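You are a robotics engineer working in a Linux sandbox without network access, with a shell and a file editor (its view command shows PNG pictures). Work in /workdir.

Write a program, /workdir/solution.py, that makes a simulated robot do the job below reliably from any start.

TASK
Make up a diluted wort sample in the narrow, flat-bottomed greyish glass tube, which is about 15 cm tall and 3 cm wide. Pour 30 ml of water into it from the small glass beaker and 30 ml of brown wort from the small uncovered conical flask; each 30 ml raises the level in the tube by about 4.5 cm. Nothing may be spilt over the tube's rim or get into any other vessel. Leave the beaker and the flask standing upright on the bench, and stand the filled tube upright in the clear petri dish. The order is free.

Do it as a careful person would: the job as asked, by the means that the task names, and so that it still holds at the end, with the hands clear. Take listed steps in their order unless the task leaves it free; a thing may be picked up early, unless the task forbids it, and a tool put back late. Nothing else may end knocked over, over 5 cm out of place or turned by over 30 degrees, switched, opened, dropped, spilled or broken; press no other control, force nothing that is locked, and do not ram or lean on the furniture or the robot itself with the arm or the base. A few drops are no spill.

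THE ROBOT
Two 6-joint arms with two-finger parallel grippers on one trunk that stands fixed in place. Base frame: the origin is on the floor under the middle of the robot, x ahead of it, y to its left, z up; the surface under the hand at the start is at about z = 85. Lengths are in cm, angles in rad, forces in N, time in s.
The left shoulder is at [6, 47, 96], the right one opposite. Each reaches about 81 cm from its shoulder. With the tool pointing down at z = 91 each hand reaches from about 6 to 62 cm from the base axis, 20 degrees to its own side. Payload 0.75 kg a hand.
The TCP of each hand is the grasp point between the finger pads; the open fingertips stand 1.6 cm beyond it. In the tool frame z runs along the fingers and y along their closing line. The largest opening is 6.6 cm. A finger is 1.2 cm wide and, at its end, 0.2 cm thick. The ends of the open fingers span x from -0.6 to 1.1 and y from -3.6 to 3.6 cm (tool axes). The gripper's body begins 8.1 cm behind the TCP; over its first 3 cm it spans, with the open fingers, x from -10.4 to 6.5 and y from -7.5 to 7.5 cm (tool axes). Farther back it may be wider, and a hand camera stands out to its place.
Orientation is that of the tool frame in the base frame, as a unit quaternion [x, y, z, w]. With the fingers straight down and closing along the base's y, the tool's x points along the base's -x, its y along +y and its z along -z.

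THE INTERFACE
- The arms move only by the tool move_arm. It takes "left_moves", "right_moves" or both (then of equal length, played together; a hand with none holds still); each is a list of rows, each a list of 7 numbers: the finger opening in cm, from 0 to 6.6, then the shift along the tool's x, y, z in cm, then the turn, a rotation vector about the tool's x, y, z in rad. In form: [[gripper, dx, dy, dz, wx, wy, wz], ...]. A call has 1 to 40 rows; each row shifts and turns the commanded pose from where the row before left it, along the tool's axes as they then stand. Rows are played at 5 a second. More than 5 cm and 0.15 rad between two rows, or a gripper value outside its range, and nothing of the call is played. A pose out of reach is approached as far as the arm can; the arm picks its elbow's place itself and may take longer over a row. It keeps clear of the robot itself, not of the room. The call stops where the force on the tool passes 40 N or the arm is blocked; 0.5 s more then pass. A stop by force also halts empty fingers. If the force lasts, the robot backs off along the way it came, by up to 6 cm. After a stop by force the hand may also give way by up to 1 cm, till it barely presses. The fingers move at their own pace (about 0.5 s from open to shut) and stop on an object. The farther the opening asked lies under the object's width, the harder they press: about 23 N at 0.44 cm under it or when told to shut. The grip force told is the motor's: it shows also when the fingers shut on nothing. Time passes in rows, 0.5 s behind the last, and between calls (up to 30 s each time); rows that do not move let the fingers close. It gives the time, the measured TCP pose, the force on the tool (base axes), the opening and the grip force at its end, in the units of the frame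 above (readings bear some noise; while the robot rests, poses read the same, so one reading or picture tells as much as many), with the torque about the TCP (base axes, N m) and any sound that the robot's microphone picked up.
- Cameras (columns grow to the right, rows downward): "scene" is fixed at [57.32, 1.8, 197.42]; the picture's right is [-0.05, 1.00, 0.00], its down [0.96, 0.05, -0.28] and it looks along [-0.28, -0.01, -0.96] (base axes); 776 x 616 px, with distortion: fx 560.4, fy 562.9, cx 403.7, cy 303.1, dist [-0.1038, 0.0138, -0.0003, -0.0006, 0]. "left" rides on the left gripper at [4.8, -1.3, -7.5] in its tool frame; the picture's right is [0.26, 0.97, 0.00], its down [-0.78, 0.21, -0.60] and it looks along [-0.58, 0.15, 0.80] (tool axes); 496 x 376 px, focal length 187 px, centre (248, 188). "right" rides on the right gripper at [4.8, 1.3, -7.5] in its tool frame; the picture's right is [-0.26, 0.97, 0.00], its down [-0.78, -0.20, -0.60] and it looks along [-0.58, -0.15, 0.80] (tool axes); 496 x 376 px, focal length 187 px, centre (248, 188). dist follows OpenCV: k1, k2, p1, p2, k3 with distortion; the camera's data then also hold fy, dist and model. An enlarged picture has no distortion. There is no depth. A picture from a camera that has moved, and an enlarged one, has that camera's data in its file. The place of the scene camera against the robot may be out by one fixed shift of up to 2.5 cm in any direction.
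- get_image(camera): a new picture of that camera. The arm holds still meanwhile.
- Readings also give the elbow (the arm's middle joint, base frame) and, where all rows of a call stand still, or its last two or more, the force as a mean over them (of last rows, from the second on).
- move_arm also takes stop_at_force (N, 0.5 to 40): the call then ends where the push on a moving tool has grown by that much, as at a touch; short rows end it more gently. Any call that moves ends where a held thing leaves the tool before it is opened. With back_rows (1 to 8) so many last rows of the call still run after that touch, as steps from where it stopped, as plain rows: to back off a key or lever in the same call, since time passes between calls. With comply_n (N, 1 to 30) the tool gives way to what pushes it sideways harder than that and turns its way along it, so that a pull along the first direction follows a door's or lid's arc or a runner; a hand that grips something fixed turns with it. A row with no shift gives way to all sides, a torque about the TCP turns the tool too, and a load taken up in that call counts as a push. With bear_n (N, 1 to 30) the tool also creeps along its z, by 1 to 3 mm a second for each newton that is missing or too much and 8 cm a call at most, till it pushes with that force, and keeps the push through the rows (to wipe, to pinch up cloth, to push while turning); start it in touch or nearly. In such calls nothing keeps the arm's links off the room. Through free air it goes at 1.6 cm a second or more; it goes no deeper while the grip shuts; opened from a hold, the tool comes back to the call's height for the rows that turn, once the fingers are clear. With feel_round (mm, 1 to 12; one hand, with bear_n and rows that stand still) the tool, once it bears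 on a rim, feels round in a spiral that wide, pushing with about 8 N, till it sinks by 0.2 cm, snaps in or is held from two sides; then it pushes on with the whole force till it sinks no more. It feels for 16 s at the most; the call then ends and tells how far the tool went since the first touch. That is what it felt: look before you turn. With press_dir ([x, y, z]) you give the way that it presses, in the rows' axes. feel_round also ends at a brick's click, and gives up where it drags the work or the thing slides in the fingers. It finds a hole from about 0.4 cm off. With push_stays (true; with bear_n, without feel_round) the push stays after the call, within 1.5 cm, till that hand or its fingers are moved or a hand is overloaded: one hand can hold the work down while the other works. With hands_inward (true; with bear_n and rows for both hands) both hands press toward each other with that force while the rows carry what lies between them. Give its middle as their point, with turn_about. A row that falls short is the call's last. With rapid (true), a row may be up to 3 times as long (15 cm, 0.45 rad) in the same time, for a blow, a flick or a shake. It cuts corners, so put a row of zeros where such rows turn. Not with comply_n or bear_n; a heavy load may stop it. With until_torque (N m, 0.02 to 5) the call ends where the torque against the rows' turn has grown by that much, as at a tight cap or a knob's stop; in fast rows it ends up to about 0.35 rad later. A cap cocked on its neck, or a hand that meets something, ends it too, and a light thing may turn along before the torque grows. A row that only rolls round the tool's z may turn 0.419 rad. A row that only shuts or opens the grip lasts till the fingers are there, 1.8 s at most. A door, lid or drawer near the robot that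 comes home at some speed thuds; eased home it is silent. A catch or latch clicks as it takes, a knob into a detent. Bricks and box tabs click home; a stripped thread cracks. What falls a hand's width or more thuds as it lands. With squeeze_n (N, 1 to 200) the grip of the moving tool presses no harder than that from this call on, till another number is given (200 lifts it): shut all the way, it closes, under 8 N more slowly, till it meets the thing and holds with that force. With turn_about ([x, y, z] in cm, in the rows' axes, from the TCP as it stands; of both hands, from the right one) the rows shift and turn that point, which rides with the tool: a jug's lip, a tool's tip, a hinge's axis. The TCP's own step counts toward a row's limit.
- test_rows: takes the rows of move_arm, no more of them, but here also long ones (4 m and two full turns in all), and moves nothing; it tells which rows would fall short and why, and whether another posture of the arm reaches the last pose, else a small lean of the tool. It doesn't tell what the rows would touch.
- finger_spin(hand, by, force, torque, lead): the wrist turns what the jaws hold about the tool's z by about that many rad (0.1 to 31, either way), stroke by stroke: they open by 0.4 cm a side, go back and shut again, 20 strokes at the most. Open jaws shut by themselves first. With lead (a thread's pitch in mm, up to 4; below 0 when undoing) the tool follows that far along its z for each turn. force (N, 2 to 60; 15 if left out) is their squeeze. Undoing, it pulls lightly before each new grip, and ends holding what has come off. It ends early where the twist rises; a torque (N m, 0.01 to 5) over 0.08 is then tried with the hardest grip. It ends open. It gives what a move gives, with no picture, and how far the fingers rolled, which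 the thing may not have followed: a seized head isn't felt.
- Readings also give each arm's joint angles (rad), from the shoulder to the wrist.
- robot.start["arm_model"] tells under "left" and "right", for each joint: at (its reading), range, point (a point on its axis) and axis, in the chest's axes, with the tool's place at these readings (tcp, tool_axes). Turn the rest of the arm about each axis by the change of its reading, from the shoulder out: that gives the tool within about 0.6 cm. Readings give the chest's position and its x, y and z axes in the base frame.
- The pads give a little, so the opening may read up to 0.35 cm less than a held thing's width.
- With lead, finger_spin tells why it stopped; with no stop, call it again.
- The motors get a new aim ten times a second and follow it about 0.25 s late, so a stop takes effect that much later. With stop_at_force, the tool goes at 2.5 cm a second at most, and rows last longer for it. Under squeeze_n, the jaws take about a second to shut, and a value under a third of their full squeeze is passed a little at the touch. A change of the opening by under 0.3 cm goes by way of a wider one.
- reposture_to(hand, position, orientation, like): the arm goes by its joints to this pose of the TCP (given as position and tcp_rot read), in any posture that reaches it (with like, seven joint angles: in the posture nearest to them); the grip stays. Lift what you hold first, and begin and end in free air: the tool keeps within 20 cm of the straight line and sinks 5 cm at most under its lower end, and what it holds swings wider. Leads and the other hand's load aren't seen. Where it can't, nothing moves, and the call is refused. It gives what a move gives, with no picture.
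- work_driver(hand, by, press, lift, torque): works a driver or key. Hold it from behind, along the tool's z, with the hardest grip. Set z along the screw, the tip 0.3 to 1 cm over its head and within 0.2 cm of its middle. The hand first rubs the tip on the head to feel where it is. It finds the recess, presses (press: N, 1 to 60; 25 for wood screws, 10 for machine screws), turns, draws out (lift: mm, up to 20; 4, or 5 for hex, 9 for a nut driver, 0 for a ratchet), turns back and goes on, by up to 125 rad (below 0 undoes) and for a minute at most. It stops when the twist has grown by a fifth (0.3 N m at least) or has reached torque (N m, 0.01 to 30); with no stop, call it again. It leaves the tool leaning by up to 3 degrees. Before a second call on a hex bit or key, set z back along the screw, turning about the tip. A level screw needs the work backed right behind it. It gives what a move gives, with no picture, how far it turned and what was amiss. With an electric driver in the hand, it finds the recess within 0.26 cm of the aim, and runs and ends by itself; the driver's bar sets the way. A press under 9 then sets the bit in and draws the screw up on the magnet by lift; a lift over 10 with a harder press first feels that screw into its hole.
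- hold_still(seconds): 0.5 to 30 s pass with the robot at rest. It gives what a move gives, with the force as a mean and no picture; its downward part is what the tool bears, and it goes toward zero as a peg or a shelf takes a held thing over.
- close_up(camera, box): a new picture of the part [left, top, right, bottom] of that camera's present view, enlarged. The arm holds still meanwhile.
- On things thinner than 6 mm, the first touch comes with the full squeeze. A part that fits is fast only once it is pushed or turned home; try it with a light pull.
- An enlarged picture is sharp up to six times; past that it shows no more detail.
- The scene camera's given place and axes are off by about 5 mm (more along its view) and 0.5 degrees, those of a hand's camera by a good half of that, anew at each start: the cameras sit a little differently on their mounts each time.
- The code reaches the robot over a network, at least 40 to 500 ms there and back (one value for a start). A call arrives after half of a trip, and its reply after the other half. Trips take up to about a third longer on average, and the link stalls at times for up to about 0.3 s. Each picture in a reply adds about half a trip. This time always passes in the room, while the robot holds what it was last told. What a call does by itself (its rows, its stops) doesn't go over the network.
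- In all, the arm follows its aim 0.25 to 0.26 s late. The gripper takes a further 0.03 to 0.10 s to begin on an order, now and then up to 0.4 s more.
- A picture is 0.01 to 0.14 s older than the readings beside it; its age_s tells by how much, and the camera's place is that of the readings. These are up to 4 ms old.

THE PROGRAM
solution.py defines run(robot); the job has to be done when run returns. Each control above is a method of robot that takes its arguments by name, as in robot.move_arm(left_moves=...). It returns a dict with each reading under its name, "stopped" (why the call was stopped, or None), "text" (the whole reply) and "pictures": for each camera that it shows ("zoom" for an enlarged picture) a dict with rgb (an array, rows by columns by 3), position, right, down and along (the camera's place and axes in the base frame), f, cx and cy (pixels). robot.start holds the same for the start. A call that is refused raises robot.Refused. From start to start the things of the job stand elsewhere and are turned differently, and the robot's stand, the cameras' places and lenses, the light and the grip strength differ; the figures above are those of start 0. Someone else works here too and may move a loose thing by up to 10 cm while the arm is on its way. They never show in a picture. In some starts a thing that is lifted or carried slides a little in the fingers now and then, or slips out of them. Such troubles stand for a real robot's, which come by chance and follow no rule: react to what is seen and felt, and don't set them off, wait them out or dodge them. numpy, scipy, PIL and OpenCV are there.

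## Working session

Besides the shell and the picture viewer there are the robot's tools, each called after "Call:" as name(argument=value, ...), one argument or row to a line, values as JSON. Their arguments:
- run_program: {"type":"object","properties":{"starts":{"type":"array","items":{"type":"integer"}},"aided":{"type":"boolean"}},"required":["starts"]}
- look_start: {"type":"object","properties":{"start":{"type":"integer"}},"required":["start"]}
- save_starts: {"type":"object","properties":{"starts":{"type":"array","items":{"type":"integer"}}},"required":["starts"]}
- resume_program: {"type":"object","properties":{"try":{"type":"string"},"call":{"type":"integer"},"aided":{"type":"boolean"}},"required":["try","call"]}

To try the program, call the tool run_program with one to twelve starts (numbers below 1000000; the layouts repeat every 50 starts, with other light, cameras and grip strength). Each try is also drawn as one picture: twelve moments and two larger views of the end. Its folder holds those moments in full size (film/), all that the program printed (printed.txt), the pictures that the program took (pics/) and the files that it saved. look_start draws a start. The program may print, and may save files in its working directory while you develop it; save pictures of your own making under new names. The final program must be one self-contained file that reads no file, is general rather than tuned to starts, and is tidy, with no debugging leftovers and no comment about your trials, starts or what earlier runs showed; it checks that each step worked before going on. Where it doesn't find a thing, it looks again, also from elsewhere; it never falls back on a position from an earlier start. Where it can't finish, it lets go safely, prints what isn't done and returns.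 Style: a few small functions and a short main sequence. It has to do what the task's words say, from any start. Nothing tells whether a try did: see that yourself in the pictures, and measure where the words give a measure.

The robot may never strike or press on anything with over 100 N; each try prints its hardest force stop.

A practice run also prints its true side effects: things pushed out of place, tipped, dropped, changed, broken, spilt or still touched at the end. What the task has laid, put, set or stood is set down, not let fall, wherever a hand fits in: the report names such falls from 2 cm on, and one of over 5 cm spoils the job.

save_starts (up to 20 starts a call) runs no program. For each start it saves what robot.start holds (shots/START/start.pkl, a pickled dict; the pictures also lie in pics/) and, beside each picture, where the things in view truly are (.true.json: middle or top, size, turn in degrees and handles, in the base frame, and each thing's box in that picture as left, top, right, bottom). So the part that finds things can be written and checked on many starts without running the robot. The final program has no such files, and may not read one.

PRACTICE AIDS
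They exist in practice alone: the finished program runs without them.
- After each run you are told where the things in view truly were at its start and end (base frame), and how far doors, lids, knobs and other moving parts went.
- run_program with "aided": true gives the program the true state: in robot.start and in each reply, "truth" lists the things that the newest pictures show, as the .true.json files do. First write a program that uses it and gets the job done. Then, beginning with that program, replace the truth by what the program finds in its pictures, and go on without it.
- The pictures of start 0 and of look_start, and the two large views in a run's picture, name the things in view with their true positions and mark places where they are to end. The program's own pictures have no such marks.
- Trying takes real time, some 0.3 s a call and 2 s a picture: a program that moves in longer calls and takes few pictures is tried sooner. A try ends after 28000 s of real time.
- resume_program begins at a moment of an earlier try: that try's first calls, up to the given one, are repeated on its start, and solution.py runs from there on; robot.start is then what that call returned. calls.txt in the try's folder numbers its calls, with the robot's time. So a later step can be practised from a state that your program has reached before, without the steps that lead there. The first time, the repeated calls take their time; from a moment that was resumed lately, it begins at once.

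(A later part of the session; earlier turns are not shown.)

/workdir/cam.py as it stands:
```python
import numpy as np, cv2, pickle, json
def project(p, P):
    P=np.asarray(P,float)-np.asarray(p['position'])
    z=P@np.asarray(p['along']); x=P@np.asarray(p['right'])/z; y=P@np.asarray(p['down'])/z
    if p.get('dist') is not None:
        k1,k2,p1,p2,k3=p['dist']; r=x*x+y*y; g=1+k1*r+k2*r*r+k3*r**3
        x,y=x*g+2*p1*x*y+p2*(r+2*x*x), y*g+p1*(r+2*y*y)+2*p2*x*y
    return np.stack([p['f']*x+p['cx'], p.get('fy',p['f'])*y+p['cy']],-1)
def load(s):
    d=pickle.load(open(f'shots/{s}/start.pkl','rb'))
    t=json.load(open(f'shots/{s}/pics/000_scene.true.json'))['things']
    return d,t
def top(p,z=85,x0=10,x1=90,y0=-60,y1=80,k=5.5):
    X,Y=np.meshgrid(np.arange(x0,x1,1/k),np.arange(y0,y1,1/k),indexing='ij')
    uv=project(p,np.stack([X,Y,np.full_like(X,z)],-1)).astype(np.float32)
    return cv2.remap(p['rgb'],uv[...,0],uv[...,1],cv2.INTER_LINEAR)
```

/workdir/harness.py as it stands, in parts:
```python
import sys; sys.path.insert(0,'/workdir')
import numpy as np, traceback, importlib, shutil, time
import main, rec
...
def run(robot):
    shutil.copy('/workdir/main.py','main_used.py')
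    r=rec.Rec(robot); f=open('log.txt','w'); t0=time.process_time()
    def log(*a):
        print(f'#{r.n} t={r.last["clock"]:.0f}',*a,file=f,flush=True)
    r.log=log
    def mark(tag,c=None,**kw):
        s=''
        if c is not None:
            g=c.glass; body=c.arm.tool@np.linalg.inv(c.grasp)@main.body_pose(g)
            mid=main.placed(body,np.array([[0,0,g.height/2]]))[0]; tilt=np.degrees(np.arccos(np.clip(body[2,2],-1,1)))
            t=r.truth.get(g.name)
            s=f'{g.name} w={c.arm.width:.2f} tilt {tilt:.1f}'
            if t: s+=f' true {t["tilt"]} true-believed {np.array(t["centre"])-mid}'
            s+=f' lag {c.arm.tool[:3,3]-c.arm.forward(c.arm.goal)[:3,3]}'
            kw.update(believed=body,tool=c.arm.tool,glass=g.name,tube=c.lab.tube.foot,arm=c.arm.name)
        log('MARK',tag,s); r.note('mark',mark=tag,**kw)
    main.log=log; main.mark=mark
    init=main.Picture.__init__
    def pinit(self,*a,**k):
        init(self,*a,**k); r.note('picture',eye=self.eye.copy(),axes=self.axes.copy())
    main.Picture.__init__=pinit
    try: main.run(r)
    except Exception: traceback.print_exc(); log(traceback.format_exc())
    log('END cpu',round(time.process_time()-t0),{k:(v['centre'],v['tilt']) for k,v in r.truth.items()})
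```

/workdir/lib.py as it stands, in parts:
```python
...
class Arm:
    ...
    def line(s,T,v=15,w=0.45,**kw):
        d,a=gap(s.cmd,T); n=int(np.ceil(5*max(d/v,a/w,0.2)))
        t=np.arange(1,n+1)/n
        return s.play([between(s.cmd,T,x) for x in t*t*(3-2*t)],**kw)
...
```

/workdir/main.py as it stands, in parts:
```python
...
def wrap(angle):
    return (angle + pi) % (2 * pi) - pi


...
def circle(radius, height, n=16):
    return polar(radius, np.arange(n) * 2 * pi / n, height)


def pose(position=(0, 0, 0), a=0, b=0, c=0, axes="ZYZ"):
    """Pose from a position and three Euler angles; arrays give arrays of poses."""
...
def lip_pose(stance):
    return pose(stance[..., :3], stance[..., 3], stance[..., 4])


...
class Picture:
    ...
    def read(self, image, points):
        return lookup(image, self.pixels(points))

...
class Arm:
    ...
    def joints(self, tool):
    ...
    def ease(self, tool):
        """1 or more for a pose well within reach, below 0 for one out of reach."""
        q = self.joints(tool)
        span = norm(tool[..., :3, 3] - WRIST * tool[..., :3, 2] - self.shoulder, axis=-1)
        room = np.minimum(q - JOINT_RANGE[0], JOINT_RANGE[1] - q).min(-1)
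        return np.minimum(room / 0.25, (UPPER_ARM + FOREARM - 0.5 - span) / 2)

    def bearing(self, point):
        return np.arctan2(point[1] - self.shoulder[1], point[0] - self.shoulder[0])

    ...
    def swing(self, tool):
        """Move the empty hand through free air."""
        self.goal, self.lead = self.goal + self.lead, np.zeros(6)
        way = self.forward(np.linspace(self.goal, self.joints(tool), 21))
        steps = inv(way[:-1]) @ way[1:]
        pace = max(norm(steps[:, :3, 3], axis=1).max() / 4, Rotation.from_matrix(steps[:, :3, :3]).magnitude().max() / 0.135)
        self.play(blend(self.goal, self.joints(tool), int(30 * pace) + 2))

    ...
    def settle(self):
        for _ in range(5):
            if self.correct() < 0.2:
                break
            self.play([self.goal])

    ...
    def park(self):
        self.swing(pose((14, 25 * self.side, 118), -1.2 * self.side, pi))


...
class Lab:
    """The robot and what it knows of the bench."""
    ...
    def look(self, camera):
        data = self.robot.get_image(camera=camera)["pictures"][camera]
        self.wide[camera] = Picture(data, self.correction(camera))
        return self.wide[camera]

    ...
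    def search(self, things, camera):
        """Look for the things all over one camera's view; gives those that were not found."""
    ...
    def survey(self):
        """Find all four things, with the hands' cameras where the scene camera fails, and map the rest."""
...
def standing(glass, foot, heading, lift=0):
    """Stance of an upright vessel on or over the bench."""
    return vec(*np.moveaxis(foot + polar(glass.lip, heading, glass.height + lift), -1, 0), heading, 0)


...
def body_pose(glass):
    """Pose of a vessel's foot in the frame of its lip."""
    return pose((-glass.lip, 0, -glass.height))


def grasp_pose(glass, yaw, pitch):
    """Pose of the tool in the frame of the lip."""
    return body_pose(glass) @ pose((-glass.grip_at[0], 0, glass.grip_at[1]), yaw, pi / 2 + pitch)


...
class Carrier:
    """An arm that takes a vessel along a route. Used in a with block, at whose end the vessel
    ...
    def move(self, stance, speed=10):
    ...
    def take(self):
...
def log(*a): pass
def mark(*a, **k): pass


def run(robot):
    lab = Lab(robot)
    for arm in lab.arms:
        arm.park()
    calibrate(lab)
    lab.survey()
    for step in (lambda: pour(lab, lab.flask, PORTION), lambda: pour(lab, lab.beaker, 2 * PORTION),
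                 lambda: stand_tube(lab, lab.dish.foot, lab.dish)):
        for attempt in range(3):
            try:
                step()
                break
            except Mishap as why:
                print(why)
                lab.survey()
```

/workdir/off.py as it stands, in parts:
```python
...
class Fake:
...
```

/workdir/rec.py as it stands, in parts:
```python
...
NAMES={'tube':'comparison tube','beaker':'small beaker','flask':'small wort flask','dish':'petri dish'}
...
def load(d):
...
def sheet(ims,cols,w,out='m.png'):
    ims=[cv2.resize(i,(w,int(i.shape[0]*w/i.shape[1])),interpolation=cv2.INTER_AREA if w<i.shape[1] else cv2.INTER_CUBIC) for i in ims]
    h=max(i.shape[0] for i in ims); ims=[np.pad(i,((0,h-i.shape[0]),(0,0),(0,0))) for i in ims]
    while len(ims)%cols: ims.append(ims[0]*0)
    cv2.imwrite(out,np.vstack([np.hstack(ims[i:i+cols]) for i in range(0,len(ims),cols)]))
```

View /workdir/m.png

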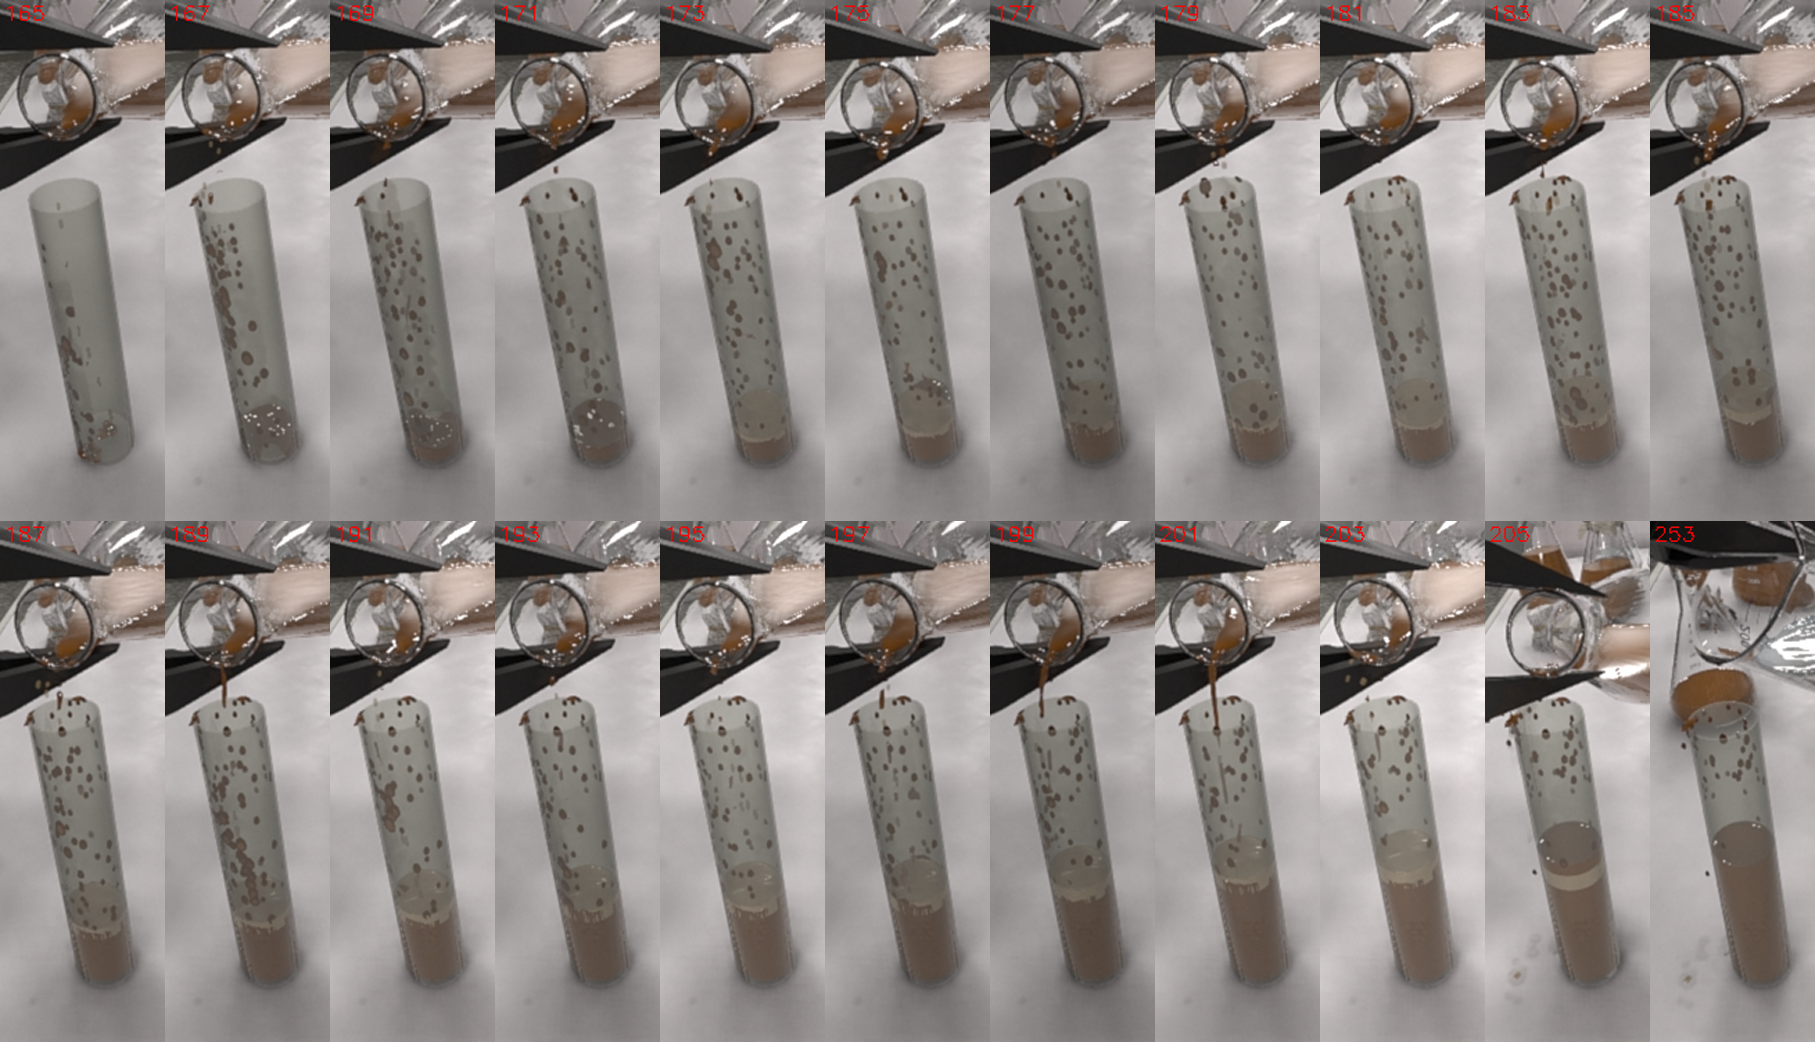

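```bash
cd /workdir && python3 - <<'EOF'
import cam,numpy as np,main as M
from rec import NAMES
import off
for s in range(40):
    d,t=cam.load(s); lab=M.Lab(off.Fake(d)); T={k:[a for a in t if a['name']==v][0] for k,v in NAMES.items()}
    g=lab.beaker; x=T['beaker']; foot=np.r_[x['centre'][:2],85.]; sp=np.radians(x['yaw']+180)
    o=[]
    for arm in lab.arms:
        best=-1
        for lift in np.arange(0,18):
            for p in np.linspace(1.2,np.pi-1.2,9):
                for yaw in (np.pi/2,-np.pi/2):
                    if arm.ease(M.lip_pose(M.standing(g,foot,sp,lift))@M.grasp_pose(g,yaw,p))>0.5: best=max(best,lift)
        o.append((int(np.linalg.norm((foot-arm.shoulder)[:2])),int(best)))
    print(s,*[k[0]+str(np.round(v['centre'][:2]).astype(int)) for k,v in T.items()],o)
EOF
```

```text
0 t[35 12] b[35  2] f[40 22] d[ 56 -14] [(53, 14), (56, 12)]
1 t[48  8] b[37 -5] f[46 18] d[61  0] [(61, -1), (52, 17)]
2 t[41 20] b[38  3] f[49 40] d[54  3] [(54, 17), (59, 13)]
3 t[34 18] b[ 40 -11] f[45 22] d[55  5] [(66, -1), (49, 13)]
4 t[39  7] b[46 -6] f[42 19] d[ 59 -11] [(66, -1), (57, -1)]
5 t[38 20] b[46 -7] f[46 34] d[70  9] [(66, -1), (56, 10)]
6 t[51  3] b[35 -6] f[44 14] d[ 66 -15] [(60, 10), (50, 17)]
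7 t[50 18] b[38 -6] f[37 29] d[ 70 -10] [(62, -1), (52, 17)]
8 t[45 10] b[ 40 -12] f[48 26] d[56 -2] [(67, -1), (48, 17)]
9 t[52  7] b[37 -9] f[47 21] d[ 54 -16] [(63, 2), (49, 17)]
10 t[53 18] b[51  4] f[44 36] d[70 10] [(62, 4), (67, -1)]
11 t[44 12] b[40 -4] f[45 29] d[ 70 -14] [(61, -1), (54, 17)]
12 t[50 18] b[36 -4] f[42 33] d[58 -4] [(58, 10), (52, 16)]
13 t[47  4] b[35 -8] f[45 19] d[ 65 -22] [(61, 7), (48, 17)]
14 t[35 18] b[55  1] f[38 33] d[ 60 -17] [(67, -1), (68, -1)]
15 t[43 11] b[46 -5] f[43 32] d[60 -1] [(65, -1), (57, 15)]
16 t[38 57] b[36 30] f[32 66] d[63 37] [(34, 17), (82, -1)]
17 t[47 14] b[39  8] f[47 26] d[ 46 -12] [(51, 17), (64, -1)]
18 t[52 18] b[35 -4] f[47 31] d[ 48 -10] [(58, 5), (51, 17)]
19 t[52  4] b[48 -8] f[44 18] d[63 -5] [(69, -1), (56, -1)]
20 t[36 14] b[37 -3] f[41 28] d[61 -7] [(58, 15), (54, 17)]
21 t[34  9] b[37 -3] f[42 23] d[ 58 -16] [(58, -1), (53, 17)]
22 t[40  8] b[44 -2] f[43 20] d[ 61 -13] [(61, 7), (59, 14)]
23 t[50 24] b[35 10] f[39 35] d[68 14] [(46, 17), (64, 2)]
24 t[52 11] b[ 40 -16] f[42 14] d[ 55 -15] [(71, -1), (45, 17)]
25 t[42 13] b[ 44 -11] f[40 22] d[54  5] [(69, -1), (52, 17)]
26 t[43  7] b[31 -7] f[44 23] d[ 56 -21] [(59, 13), (47, 17)]
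27 t[46 12] b[47 -1] f[42 22] d[ 61 -14] [(63, -1), (61, -1)]
28 t[52 15] b[ 32 -14] f[45 25] d[64 -2] [(66, -1), (42, 17)]
29 t[34  4] b[39 -6] f[39 16] d[ 68 -15] [(62, 7), (52, 17)]
30 t[38 20] b[48 14] f[49 42] d[ 55 -11] [(53, 15), (74, -1)]
31 t[52 20] b[37  3] f[36 29] d[64 -4] [(54, 17), (58, -1)]
32 t[45 16] b[ 42 -10] f[48 34] d[62  5] [(67, -1), (51, 17)]
33 t[38 17] b[37 -7] f[49 21] d[56 -2] [(61, -1), (50, 17)]
34 t[40 14] b[38  4] f[54 43] d[70  9] [(53, 17), (60, -1)]
35 t[42 10] b[ 37 -14] f[38 27] d[ 57 -24] [(68, -1), (45, 17)]
36 t[44  9] b[51 -8] f[39 22] d[64  4] [(70, -1), (59, 5)]
37 t[57 14] b[48  2] f[53 31] d[ 57 -17] [(61, 9), (64, -1)]
38 t[41  9] b[33 -1] f[42 21] d[ 67 -13] [(55, 14), (53, 15)]
39 t[43 13] b[38 -4] f[37 27] d[ 58 -16] [(59, 11), (53, 7)]
```

```bash
cd /workdir && ls -l --time-style=full-iso runs/013_start0/main_used.py runs/013_start0/log.txt && mkdir -p cache && python3 - <<'EOF'
s=open('harness.py').read()
s=s.replace("def run(robot):","def run(robot,job=None,cached=False):")
s=s.replace("""    try: main.run(r)
""","""    cal=main.calibrate; cf='/workdir/cache/'+os.getcwd().split('start')[-1]+'.pkl'
    def calibrate(lab):
        if cached and os.path.exists(cf):
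            lab.scene_correction,lab.arms[0].offsets,lab.arms[1].offsets=pickle.load(open(cf,'rb'))
        else:
            cal(lab); pickle.dump((lab.scene_correction,lab.arms[0].offsets,lab.arms[1].offsets),open('calib.pkl','wb'))
    main.calibrate=calibrate
    try: (job or main.run)(r)
""").replace("shutil, time","shutil, time, os, pickle, glob").replace("""cf='/workdir/cache/'+os.getcwd().split('start')[-1]+'.pkl'""","""cf=(['-']+sorted(glob.glob('/workdir/runs/*_start'+os.getcwd().split('start')[-1]+'/calib.pkl')))[-1]""")
open('harness.py','w').write(s)
EOF
rmdir cache
cat > solution.py <<'EOF'
import sys; sys.path.insert(0,'/workdir')
import harness, main as M, numpy as np
from main import *
def job(r):
    lab=M.Lab(r)
    for a in lab.arms: a.park()
    M.calibrate(lab); lab.survey(); g=lab.beaker; arm=lab.arms[1]
    for h,pitch,yaw,lean in [(7.7,1.57,1,0),(7.7,1.57,1,-.08),(8.4,1.57,1,0),(7.0,1.57,1,0),(7.7,1.25,1,0),(7.7,1.89,1,0),(8.4,1.25,1,0),(8.4,1.0,1,0),(8.0,1.0,1,0)]:
        b=arm.bearing(g.foot)
        hs=[(b+d-y*pi/2,y) for y in (1,-1) for d in (0,.5,-.5)]
        head,yaw=min(hs,key=lambda v:abs(wrap(v[0]-g.spout)))
        grasp=body_pose(g)@pose((-3.3,0,h),0,lean)@pose((0,0,0),yaw*pi/2,pi/2+pitch)
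        M.log('CASE',h,pitch,yaw,lean,'spout err',np.degrees(wrap(g.spout-np.radians(r.truth['beaker']['yaw']+180))))
        route=np.array([standing(g,g.foot,head),standing(g,g.foot,head,7)])
        arm.swing(lip_pose(standing(g,g.foot,head,15))@grasp)
        y0=r.truth['beaker']['yaw']
        try:
          with M.Carrier(lab,arm,g,grasp,route) as c:
            c.take(); c.arm.settle(); M.mark('up',c); M.log('yaw change',r.truth['beaker']['yaw']-y0); lab.look(arm.name)
            c.move(route[1]+(0,0,0,0,.8)); c.arm.settle(); M.mark('tilted',c); c.move(route[1]); c.arm.settle(); M.mark('back',c)
        except M.Mishap as e: M.log(e)
        lab.search([g],'scene')
def run(robot): harness.run(robot,job,True)
EOF
```

```text
-rw-r--r-- 1 agent agent 16020 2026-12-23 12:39:20.875318676 +0000 runs/013_start0/log.txt
-rw-r--r-- 1 agent agent 39078 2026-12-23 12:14:59.724708258 +0000 runs/013_start0/main_used.py
```

Call:
run_program(
  starts=[28],
  aided=true,
)

```text
start 28: the program ran to its end; ended at 536 s after 339 calls; force stops 0; side effects: none; picture: runs/014_start28/film.png
truly, at the start (base frame, cm): small beaker middle [32.5, -13.5, 89.8], turned 130.0 degrees; comparison tube middle [51.5, 14.8, 92.5], turned 168.0 degrees; culture bench top [55.0, -35.0, 85.0], turned 180.0 degrees; small wort flask middle [45.1, 25.3, 92.1], turned 180.0 degrees; petri dish middle [64.5, -2.0, 85.7], turned -56.0 degrees; paper cover middle [47.2, 48.0, 101.0], turned -177.0 degrees; paper cover middle [35.5, 64.6, 101.3], turned -177.0 degrees; paper cover middle [47.1, 59.5, 100.9], turned -156.0 degrees; paper cover middle [39.3, 37.3, 89.3], turned 180.0 degrees; large wort flask middle [47.2, 48.0, 93.8], turned -177.0 degrees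; large wort flask middle [35.5, 64.6, 93.8], turned -177.0 degrees; large water flask middle [47.1, 59.5, 93.8], turned -156.0 degrees; paper cover middle [47.4, 72.5, 100.9], turned -157.0 degrees; bath lid middle [64.8, 52.1, 104.4], turned -160.0 degrees; bath ring middle [64.8, 52.1, 103.2], turned 180.0 degrees; bath lid middle [64.8, 34.5, 104.4], turned -126.0 degrees
truly, at the end (base frame, cm): small beaker middle [33.7, -15.0, 89.8], turned 127.0 degrees; comparison tube middle [51.5, 14.8, 92.5], turned 168.0 degrees; culture bench top [55.0, -35.0, 85.0], turned 180.0 degrees; small wort flask middle [45.1, 25.3, 92.1], turned 180.0 degrees; petri dish middle [64.5, -2.0, 85.7], turned -56.0 degrees; paper cover middle [39.3, 37.3, 89.3], turned 180.0 degrees; paper cover middle [47.2, 48.0, 101.0], turned -177.0 degrees
truly, parts that move: bath temperature dial turns from 0 (shut) to 300 (open) degrees: 0 at the start, 0 to 0 on the way, 0 at the end; bath power button slides from 0 (shut) to 2 (open) mm: -0 at the start, -0 to -0 on the way, -0 at the end
```

```bash
cd /workdir && grep -v -e tips -e ' fit ' runs/014_start28/log.txt | cut -d' ' -f3- | sed 's/MARK //; s/true-believed//; s/beaker //' | cut -c1-170
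```

```text
calib [ 1.4  -0.03 -1.68] [-0.45  0.02  0.21 -0.24  0.39 -0.51  0.9   0.04 -0.97  0.87  0.09  0.42 -0.98 -2.18  0.5 ] 0.087
survey [('flask', array([0.18, 0.03])), ('beaker', array([0.5 , 0.05])), ('dish', array([0.26, 0.32])), ('tube', array([0.27, 0.07]))]
CASE 7.7 1.57 1 0 spout err 0.9999999999999887
before grip w=6.60 tilt 0.2 true 0  [-0.48 -0.06 -0.01] lag [-0.01  0.03  0.06]
gripped w=0.26 tilt 0.2 true 0  [-0.28 -0.2   0.3 ] lag [ 0.   -0.02 -0.24]
lifted w=0.26 tilt 2.6 true 2  [-0.24 -0.18  0.31] lag [-0.06 -0.13 -2.17]
up w=0.26 tilt 0.2 true 0  [-0.29 -0.26  0.3 ] lag [ 0.11 -0.06  0.05]
yaw change -1.0
tilted w=0.26 tilt 45.9 true 46  [-0.3  -0.34  0.2 ] lag [-0.02 -0.   -0.02]
back w=0.26 tilt 0.3 true 0  [-0.28 -0.24  0.34] lag [-0.03  0.02 -0.1 ]
down w=0.26 tilt 0.1 true 0  [-0.29 -0.27  0.3 ] lag [ 0.11 -0.05  0.15]
released w=6.57 tilt 0.0 true 0  [-0.31 -0.27  0.29] lag [ 0.12 -0.05  0.16]
CASE 7.7 1.57 1 -0.08 spout err 0.0
before grip w=6.57 tilt 0.2 true 0  [-0.55 -0.04  0.05] lag [ 0.04 -0.05 -0.  ]
gripped w=0.26 tilt 0.6 true 5  [-0.15 -0.38  0.7 ] lag [-0.13 -0.06 -0.36]
lifted w=0.26 tilt 2.8 true 6  [-0.17 -0.33  0.71] lag [-0.04 -0.01 -2.19]
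up w=0.26 tilt 0.2 true 5  [-0.15 -0.33  0.73] lag [-0.04 -0.04 -0.08]
yaw change -3.0
tilted w=0.26 tilt 46.0 true 41  [ 0.01 -0.58  0.25] lag [0.03 0.04 0.13]
back w=0.26 tilt 0.1 true 5  [-0.1  -0.34  0.7 ] lag [-0.11  0.05 -0.14]
down w=0.26 tilt 0.2 true 5  [-0.08 -0.38  0.69] lag [-0.02  0.    0.06]
released w=6.57 tilt 0.3 true 0  [-0.03 -0.33  0.42] lag [-0.06  0.05  0.04]
CASE 8.4 1.57 1 0 spout err 0.0
before grip w=6.57 tilt 0.1 true 0  [-0.48  0.02  0.07] lag [ 0.02 -0.02 -0.02]
gripped w=0.30 tilt 0.2 true 1  [-0.31 -0.3   0.14] lag [ 0.03 -0.02 -0.09]
lifted w=0.26 tilt 2.6 true 3  [-0.35 -0.27  0.16] lag [-0.01 -0.02 -2.11]
up w=0.26 tilt 0.4 true 2  [-0.44 -0.22  0.12] lag [-0.    0.02 -0.07]
yaw change -3.0
tilted w=0.26 tilt 46.0 true 47  [-0.44 -0.26  0.06] lag [ 0.12 -0.01  0.02]
back w=0.26 tilt 0.1 true 1  [-0.39 -0.21  0.13] lag [-0.07 -0.01 -0.08]
down w=0.26 tilt 0.3 true 1  [-0.38 -0.28  0.19] lag [0.   0.06 0.36]
released w=6.60 tilt 0.3 true 0  [-0.38 -0.16  0.05] lag [0.01 0.04 0.4 ]
CASE 7.0 1.57 1 0 spout err 1.0000000000000395
before grip w=6.60 tilt 0.2 true 0  [-0.51 -0.02  0.08] lag [ 0.06 -0.   -0.02]
gripped w=0.26 tilt 0.2 true 1  [-0.29 -0.23  0.27] lag [ 0.03 -0.   -0.12]
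lifted w=0.26 tilt 2.6 true 3  [-0.34 -0.26  0.29] lag [ 0.04 -0.09 -2.15]
up w=0.26 tilt 0.4 true 1  [-0.25 -0.21  0.3 ] lag [ 0.   -0.02 -0.14]
yaw change 0.0
tilted w=0.26 tilt 46.0 true 45  [-0.32 -0.3   0.14] lag [ 0.08 -0.01  0.15]
back w=0.26 tilt 0.1 true 1  [-0.34 -0.23  0.25] lag [-0.03 -0.01 -0.  ]
down w=0.26 tilt 0.2 true 1  [-0.29 -0.21  0.28] lag [ 0.04 -0.02  0.28]
released w=6.60 tilt 0.2 true 0  [-0.27 -0.21  0.17] lag [ 0.02 -0.02  0.29]
CASE 7.7 1.25 1 0 spout err 1.0000000000000395
before grip w=6.60 tilt 0.2 true 0  [-0.63 -0.03  0.  ] lag [0.1  0.04 0.05]
gripped w=0.36 tilt 0.0 true 1  [-0.43 -0.17  0.42] lag [ 0.09 -0.13 -0.37]
lifted w=0.36 tilt 2.1 true 2  [-0.44 -0.22  0.45] lag [ 0.07 -0.18 -2.12]
up w=0.36 tilt 0.2 true 0  [-0.46 -0.23  0.47] lag [ 0.02 -0.07 -0.02]
yaw change -3.0
tilted w=0.36 tilt 45.7 true 45  [-0.32 -0.44  0.32] lag [-0.03  0.06  0.16]
back w=0.36 tilt 0.3 true 1  [-0.42 -0.18  0.49] lag [ 0.09  0.   -0.15]
down w=0.36 tilt 0.1 true 1  [-0.41 -0.26  0.47] lag [ 0.07 -0.04  0.08]
released w=6.57 tilt 0.4 true 0  [-0.32 -0.26  0.39] lag [0.   0.05 0.09]
CASE 7.7 1.89 1 0 spout err 0.9999999999999887
the has been moved
CASE 8.4 1.25 1 0 spout err 0.9999999999999887
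before grip w=6.57 tilt 0.1 true 0  [-0.53 -0.01  0.09] lag [ 0.06 -0.02 -0.03]
gripped w=0.33 tilt 0.5 true 0  [-0.39 -0.17  0.14] lag [ 0.19 -0.13 -0.12]
lifted w=0.33 tilt 2.4 true 2  [-0.36 -0.18  0.14] lag [ 0.1  -0.26 -2.13]
up w=0.33 tilt 0.4 true 2  [-0.39 -0.14  0.14] lag [-0.07  0.01 -0.07]
yaw change 0.0
tilted w=0.33 tilt 46.0 true 47  [-0.48 -0.26  0.1 ] lag [-0.    0.03  0.18]
back w=0.33 tilt 0.2 true 2  [-0.43 -0.14  0.13] lag [-0.03  0.04 -0.19]
down w=0.33 tilt 0.6 true 1  [-0.48 -0.17  0.23] lag [0.08 0.14 0.3 ]
released w=6.57 tilt 0.4 true 0  [-0.44 -0.08  0.12] lag [0.05 0.16 0.31]
CASE 8.4 1.0 1 0 spout err 0.0
before grip w=6.57 tilt 0.2 true 0  [-0.52  0.05 -0.  ] lag [ 0.01 -0.05  0.06]
gripped w=0.56 tilt 0.8 true 1  [-0.46  0.06  0.11] lag [ 0.16 -0.04  0.  ]
lifted w=0.56 tilt 2.3 true 2  [-0.52  0.16  0.03] lag [-0.03 -0.11 -2.18]
up w=0.56 tilt 0.5 true 2  [-0.48  0.1   0.01] lag [-0.03  0.03 -0.07]
yaw change 1.0
tilted w=0.56 tilt 45.7 true 48  [-0.62  0.17  0.19] lag [-0.03 -0.17  0.09]
back w=0.56 tilt 0.0 true 3  [-0.49  0.15 -0.02] lag [-0.04  0.06 -0.03]
down w=0.59 tilt 0.8 true 1  [-0.45  0.02  0.13] lag [0.02 0.16 0.41]
released w=6.60 tilt 0.7 true 0  [-0.56 -0.28  0.53] lag [-0.08  0.04 -0.04]
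CASE 8.0 1.0 1 0 spout err 1.0000000000000395
before grip w=6.60 tilt 0.3 true 0  [-0.55 -0.08 -0.02] lag [0.03 0.04 0.08]
gripped w=0.63 tilt 0.7 true 1  [-0.75 -0.15  0.29] lag [ 0.2  -0.14 -0.18]
lifted w=0.63 tilt 2.8 true 2  [-0.68 -0.26  0.26] lag [ 0.09 -0.19 -2.13]
up w=0.63 tilt 0.3 true 1  [-0.68 -0.19  0.19] lag [-0.02 -0.02 -0.04]
yaw change -6.0
tilted w=0.63 tilt 45.6 true 47  [-0.63 -0.3   0.29] lag [0.01 0.02 0.09]
back w=0.63 tilt 0.1 true 2  [-0.67 -0.19  0.28] lag [ 0.06 -0.02 -0.14]
down w=0.63 tilt 0.6 true 2  [-0.71 -0.22  0.19] lag [ 0.17 -0.01  0.36]
released w=6.60 tilt 0.4 true 0  [-0.63 -0.27  0.07] lag [0.1  0.02 0.39]
END cpu 18 {'beaker': ([33.7, -15.0, 89.8], 0), 'tube': ([51.5, 14.8, 92.5], 0), 'flask': ([45.1, 25.3, 92.1], 0), 'dish': ([64.5, -2.0, 85.7], 0)}
```

```bash
cd /workdir && ls -l --time-style=full-iso runs/014_start28/main_used.py runs/014_start28/log.txt && ls -l --time-style=+%T runs/013_start0/pics/*.png | awk '{print $6,$7}' | sed 's/runs.*pics.//' | awk 'NR%12==0' | tr '\n' ' '; head -5 runs/013_start0/calls.txt; tail -3 runs/013_start0/log.txt; ls runs/013_start0
```

```text
-rw-r--r-- 1 agent agent  9742 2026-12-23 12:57:10.607270635 +0000 runs/014_start28/log.txt
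-rw-r--r-- 1 agent agent 39078 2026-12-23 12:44:31.235891426 +0000 runs/014_start28/main_used.py
00:00:00 029_zoom.png 00:00:00 065_zoom.png 00:00:00 127_zoom.png 00:00:00 163_zoom.png 00:00:00 186_zoom.png 00:00:00 211_zoom.png 00:00:00 236_zoom.png 00:00:00 290_zoom.png 00:00:00 312_zoom.png 00:00:00 358_zoom.png 00:00:00 385_zoom.png 00:00:00 412_zoom.png 00:00:00 439_scene.png 1 3.6 s move_arm
2 7.2 s move_arm
3 7.3 s get_image
4 14.9 s move_arm
5 15.0 s close_up
#411 t=599 fit beaker [ 48.37 -16.35  85.  ] 0.59
#412 t=602 survey [('flask', array([-0.23, -0.06])), ('beaker', array([ 14.57, -19.05])), ('dish', array([-0.34,  0.21])), ('tube', array([-0.65, -0.44]))]
#412 t=602 END cpu 53 {'beaker': ([33.8, 2.7, 88.7], 88), 'tube': ([47.0, -5.1, 92.5], 0), 'flask': ([42.2, 21.9, 92.1], 0), 'dish': ([55.5, -13.8, 85.7], 0)}
calls.txt
film
film.png
log.txt
main_used.py
pics
printed.txt
rec.pkl
solution.py
```

```bash
cd /workdir && cat > fr.py <<'EOF'
import sys,rec,numpy as np,main as M,cam,off
from scipy.spatial.transform import Rotation as R
def series(run,side):
    E=rec.load('runs/'+run); d,_=cam.load(int(run.split('start')[1])%50); lab=M.Lab(off.Fake(d)); arm=lab.arms[side=='right']
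    C=arm.reading; out=[]
    for e in E:
        if e['call']=='move_arm' and side+'_moves' in e['kw']:
            path=[]
            for r in e['kw'][side+'_moves']:
                S=np.eye(4); S[:3,3]=r[1:4]; S[:3,:3]=R.from_rotvec(r[4:]).as_matrix(); C=C@S; path.append(arm.joints(C))
            lab.state=e['read']
            if e['read']['stopped']: C=arm.reading
            out.append((e['n'],np.array(path),arm.joints(arm.reading),e['read'][side+'_grip_width']))
    return out
if __name__=='__main__':
    import cv2
    S=series(sys.argv[1],sys.argv[2]); W=1700; H=190; im=np.full((6*H,W,3),255,np.uint8); dx=W/len(S)
    for j in range(6):
        y0=j*H+H//2
        for v in range(-3,4): cv2.line(im,(0,y0-v*28),(W,y0-v*28),(0,0,0) if v==0 else (210,210,210),1)
        for i in range(1,len(S)):
            e=np.degrees(S[i][1][-1][j]-S[i][2][j]); mv=np.degrees(S[i][2][j]-S[i-1][2][j])
            cv2.circle(im,(int(i*dx),int(y0-e*28)),4 if abs(mv)>1 else 2,(0,0,255) if mv>.03 else (255,0,0) if mv<-.03 else (0,160,0),-1)
            if j==0 and S[i][3]<6: cv2.circle(im,(int(i*dx),4),3,(0,0,0),-1)
    cv2.imwrite('m.png',im)
EOF
python3 fr.py 013_start0 left
```

```text
(no output)
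```

View /workdir/m.png

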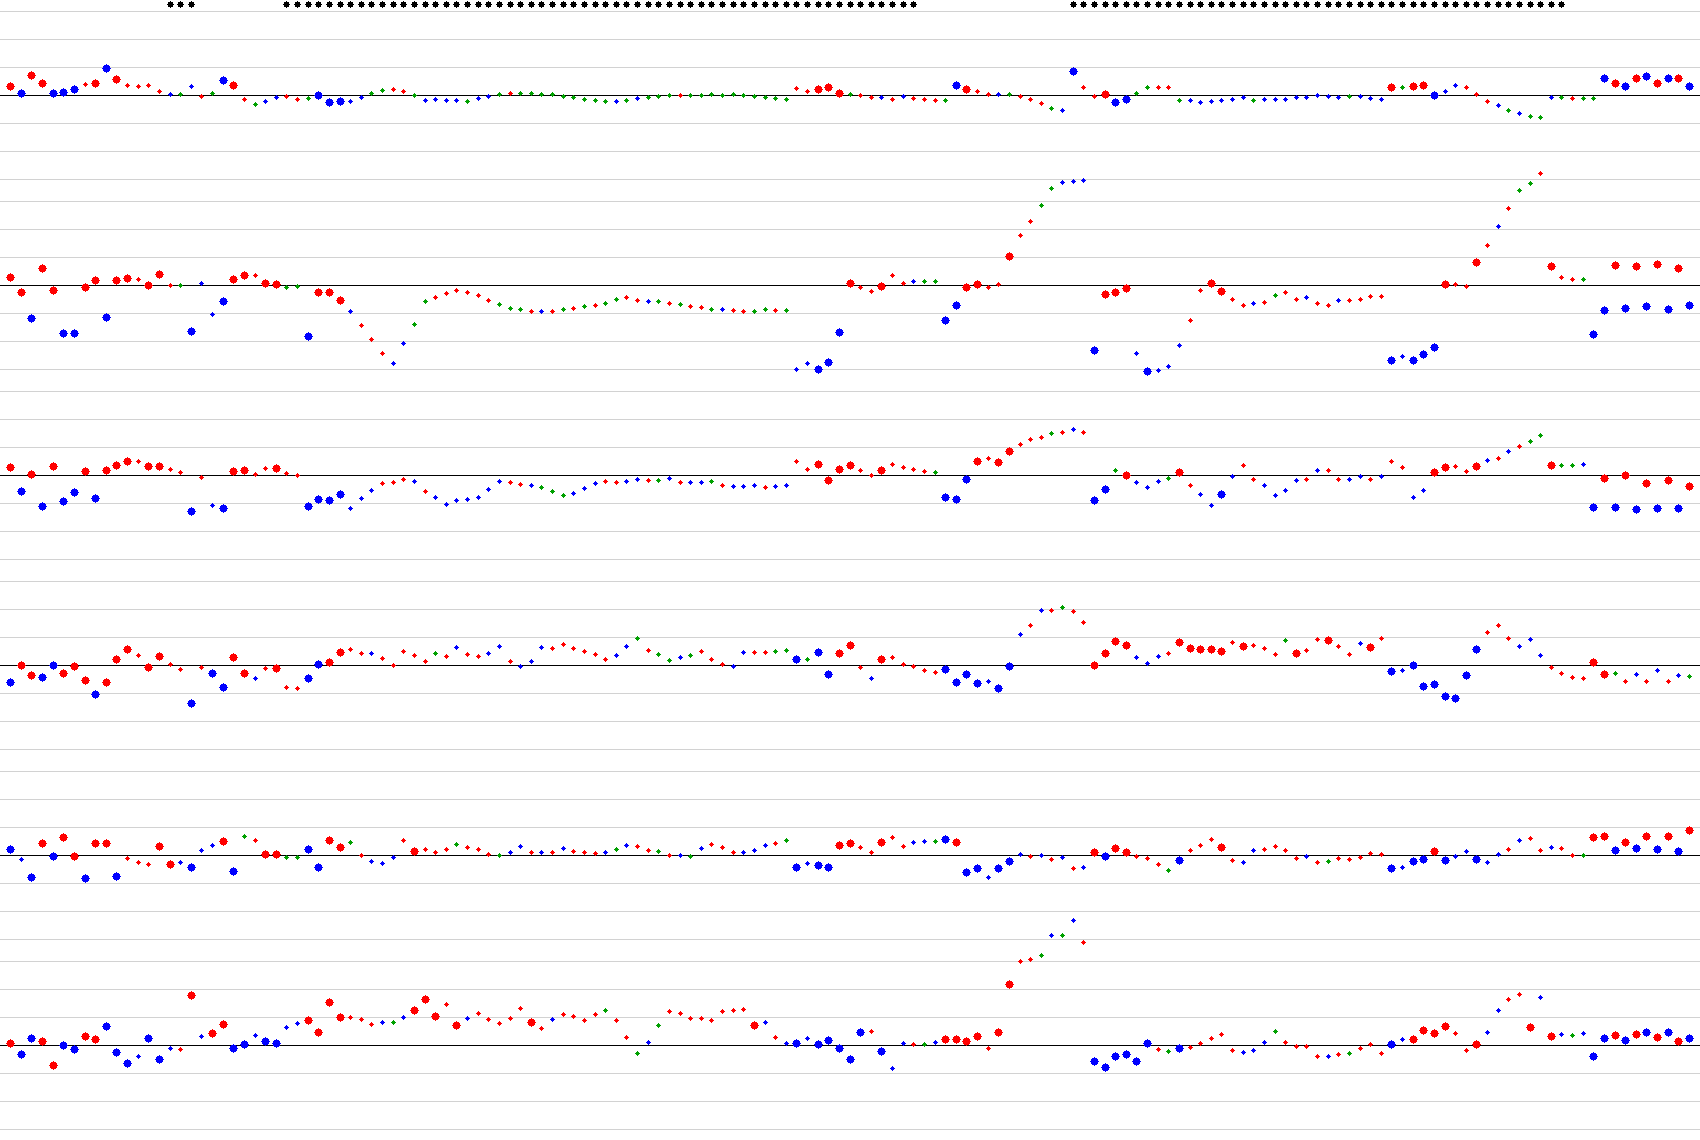

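```bash
cd /workdir && cat > fr2.py <<'EOF'
import sys,numpy as np,fr,rec,main as M,off,cam
from scipy.spatial.transform import Rotation as R
def fit(Q,C,name):
    Q=np.array(Q);C=np.array(C); e=np.degrees(C-Q)[1:]; mv=np.degrees(np.diff(Q,axis=0)); Q=Q[1:]; o=[]
    reach=(30.6*np.sin(Q[:,1])+30*np.sin(Q[:,1]+Q[:,2])-40)/20
    for j in range(6):
        k=(abs(mv[:,j])>1)&(abs(e[:,j])<3.5); s=np.sign(mv[k,j]); A=np.c_[s*0+1,s,reach[k],s*reach[k]]
        x=np.linalg.lstsq(A,e[k,j],rcond=None)[0]; o.append(f'{x[0]:+.2f} ±{x[1]:.2f}'+(f'({x[2]:+.2f},{x[3]:+.2f})' if j in(1,2) else '')+f' s{(A@x-e[k,j]).std():.2f}')
    print(name,len(Q),' | '.join(o))
for run in sys.argv[1:]:
  for side in('left','right'):
    if run.startswith('012'):
        E=[e for e in rec.load('runs/'+run) if e['call']=='reposture_to' and e['kw']['hand']==side]
        if len(E)<10: continue
        lab=M.Lab(off.Fake(cam.load(0)[0])); arm=lab.arms[side=='right']; Q=[];C=[]
        for e in E:
            lab.state=e['read']; T=M.pose(e['kw']['position']); T[:3,:3]=R.from_quat(e['kw']['orientation']).as_matrix(); Q.append(arm.joints(arm.reading)); C.append(arm.joints(T))
        fit(Q,C,run+side[0])
    else:
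        S=fr.series(run,side); fit([s[2] for s in S],[s[1][-1] for s in S],run+side[0])
EOF
python3 fr2.py 013_start0 014_start28 012_start13 012_start14 012_start2 012_start21
```

```text
013_start0l 159 +0.26 ±0.08 s0.19 | -0.92 ±1.04(-0.84,+0.45) s0.31 | -0.34 ±0.56(+0.25,-0.09) s0.23 | -0.12 ±0.33 s0.39 | +0.03 ±0.28 s0.30 | +0.22 ±0.34 s0.45
013_start0r 88 -0.59 ±0.16 s0.28 | -1.28 ±1.00(-0.38,+0.20) s0.25 | +0.35 ±0.25(-0.06,-0.14) s0.21 | +0.72 ±0.40 s0.60 | -0.37 ±0.26 s0.33 | -0.49 ±0.30 s0.54
014_start28l 13 +0.21 ±0.07 s0.10 | -1.09 ±1.03(-0.64,+0.49) s0.10 | +0.17 ±0.15(+0.17,-0.05) s0.12 | -0.54 ±0.47 s0.22 | -0.12 ±0.23 s0.16 | +0.03 ±0.44 s0.19
014_start28r 267 +0.07 ±0.11 s0.19 | -0.57 ±0.94(-0.74,+0.40) s0.23 | +0.28 ±0.41(+0.34,+0.10) s0.24 | -0.14 ±0.33 s0.34 | -0.20 ±0.33 s0.21 | +0.19 ±0.30 s0.33
012_start13l 13 +0.02 ±0.24 s0.05 | -1.14 ±1.01(-0.43,+0.37) s0.08 | -0.42 ±0.46(-0.12,+0.03) s0.13 | +0.00 ±0.75 s0.22 | -0.03 ±0.18 s0.22 | -0.19 ±0.36 s0.20
012_start14l 50 +0.01 ±0.14 s0.11 | -0.68 ±0.50(+0.07,-0.39) s0.56 | -0.55 ±0.38(-0.14,+0.02) s0.40 | -0.01 ±0.43 s0.38 | -0.04 ±0.12 s0.30 | +0.00 ±0.18 s0.35
012_start2l 49 -0.01 ±0.17 s0.13 | -0.75 ±0.57(-0.03,-0.21) s0.51 | -0.55 ±0.46(-0.15,+0.09) s0.36 | +0.02 ±0.50 s0.40 | -0.02 ±0.14 s0.34 | +0.03 ±0.33 s0.39
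012_start21l 49 -0.01 ±0.16 s0.11 | -0.80 ±0.70(-0.03,-0.32) s0.49 | -0.49 ±0.52(-0.05,+0.15) s0.35 | -0.04 ±0.40 s0.39 | -0.06 ±0.17 s0.28 | +0.06 ±0.25 s0.34
```

```bash
cd /workdir && python3 - <<'EOF'
import rec,cv2
E=[e for e in rec.load('runs/014_start28') if e.get('pics') and e['kw']['camera']!='scene']
rec.sheet([cv2.imread(E[i]['file'])[::-1,::-1] for i in (0,4,6)],3,600)
EOF
```

```text
(no output)
```

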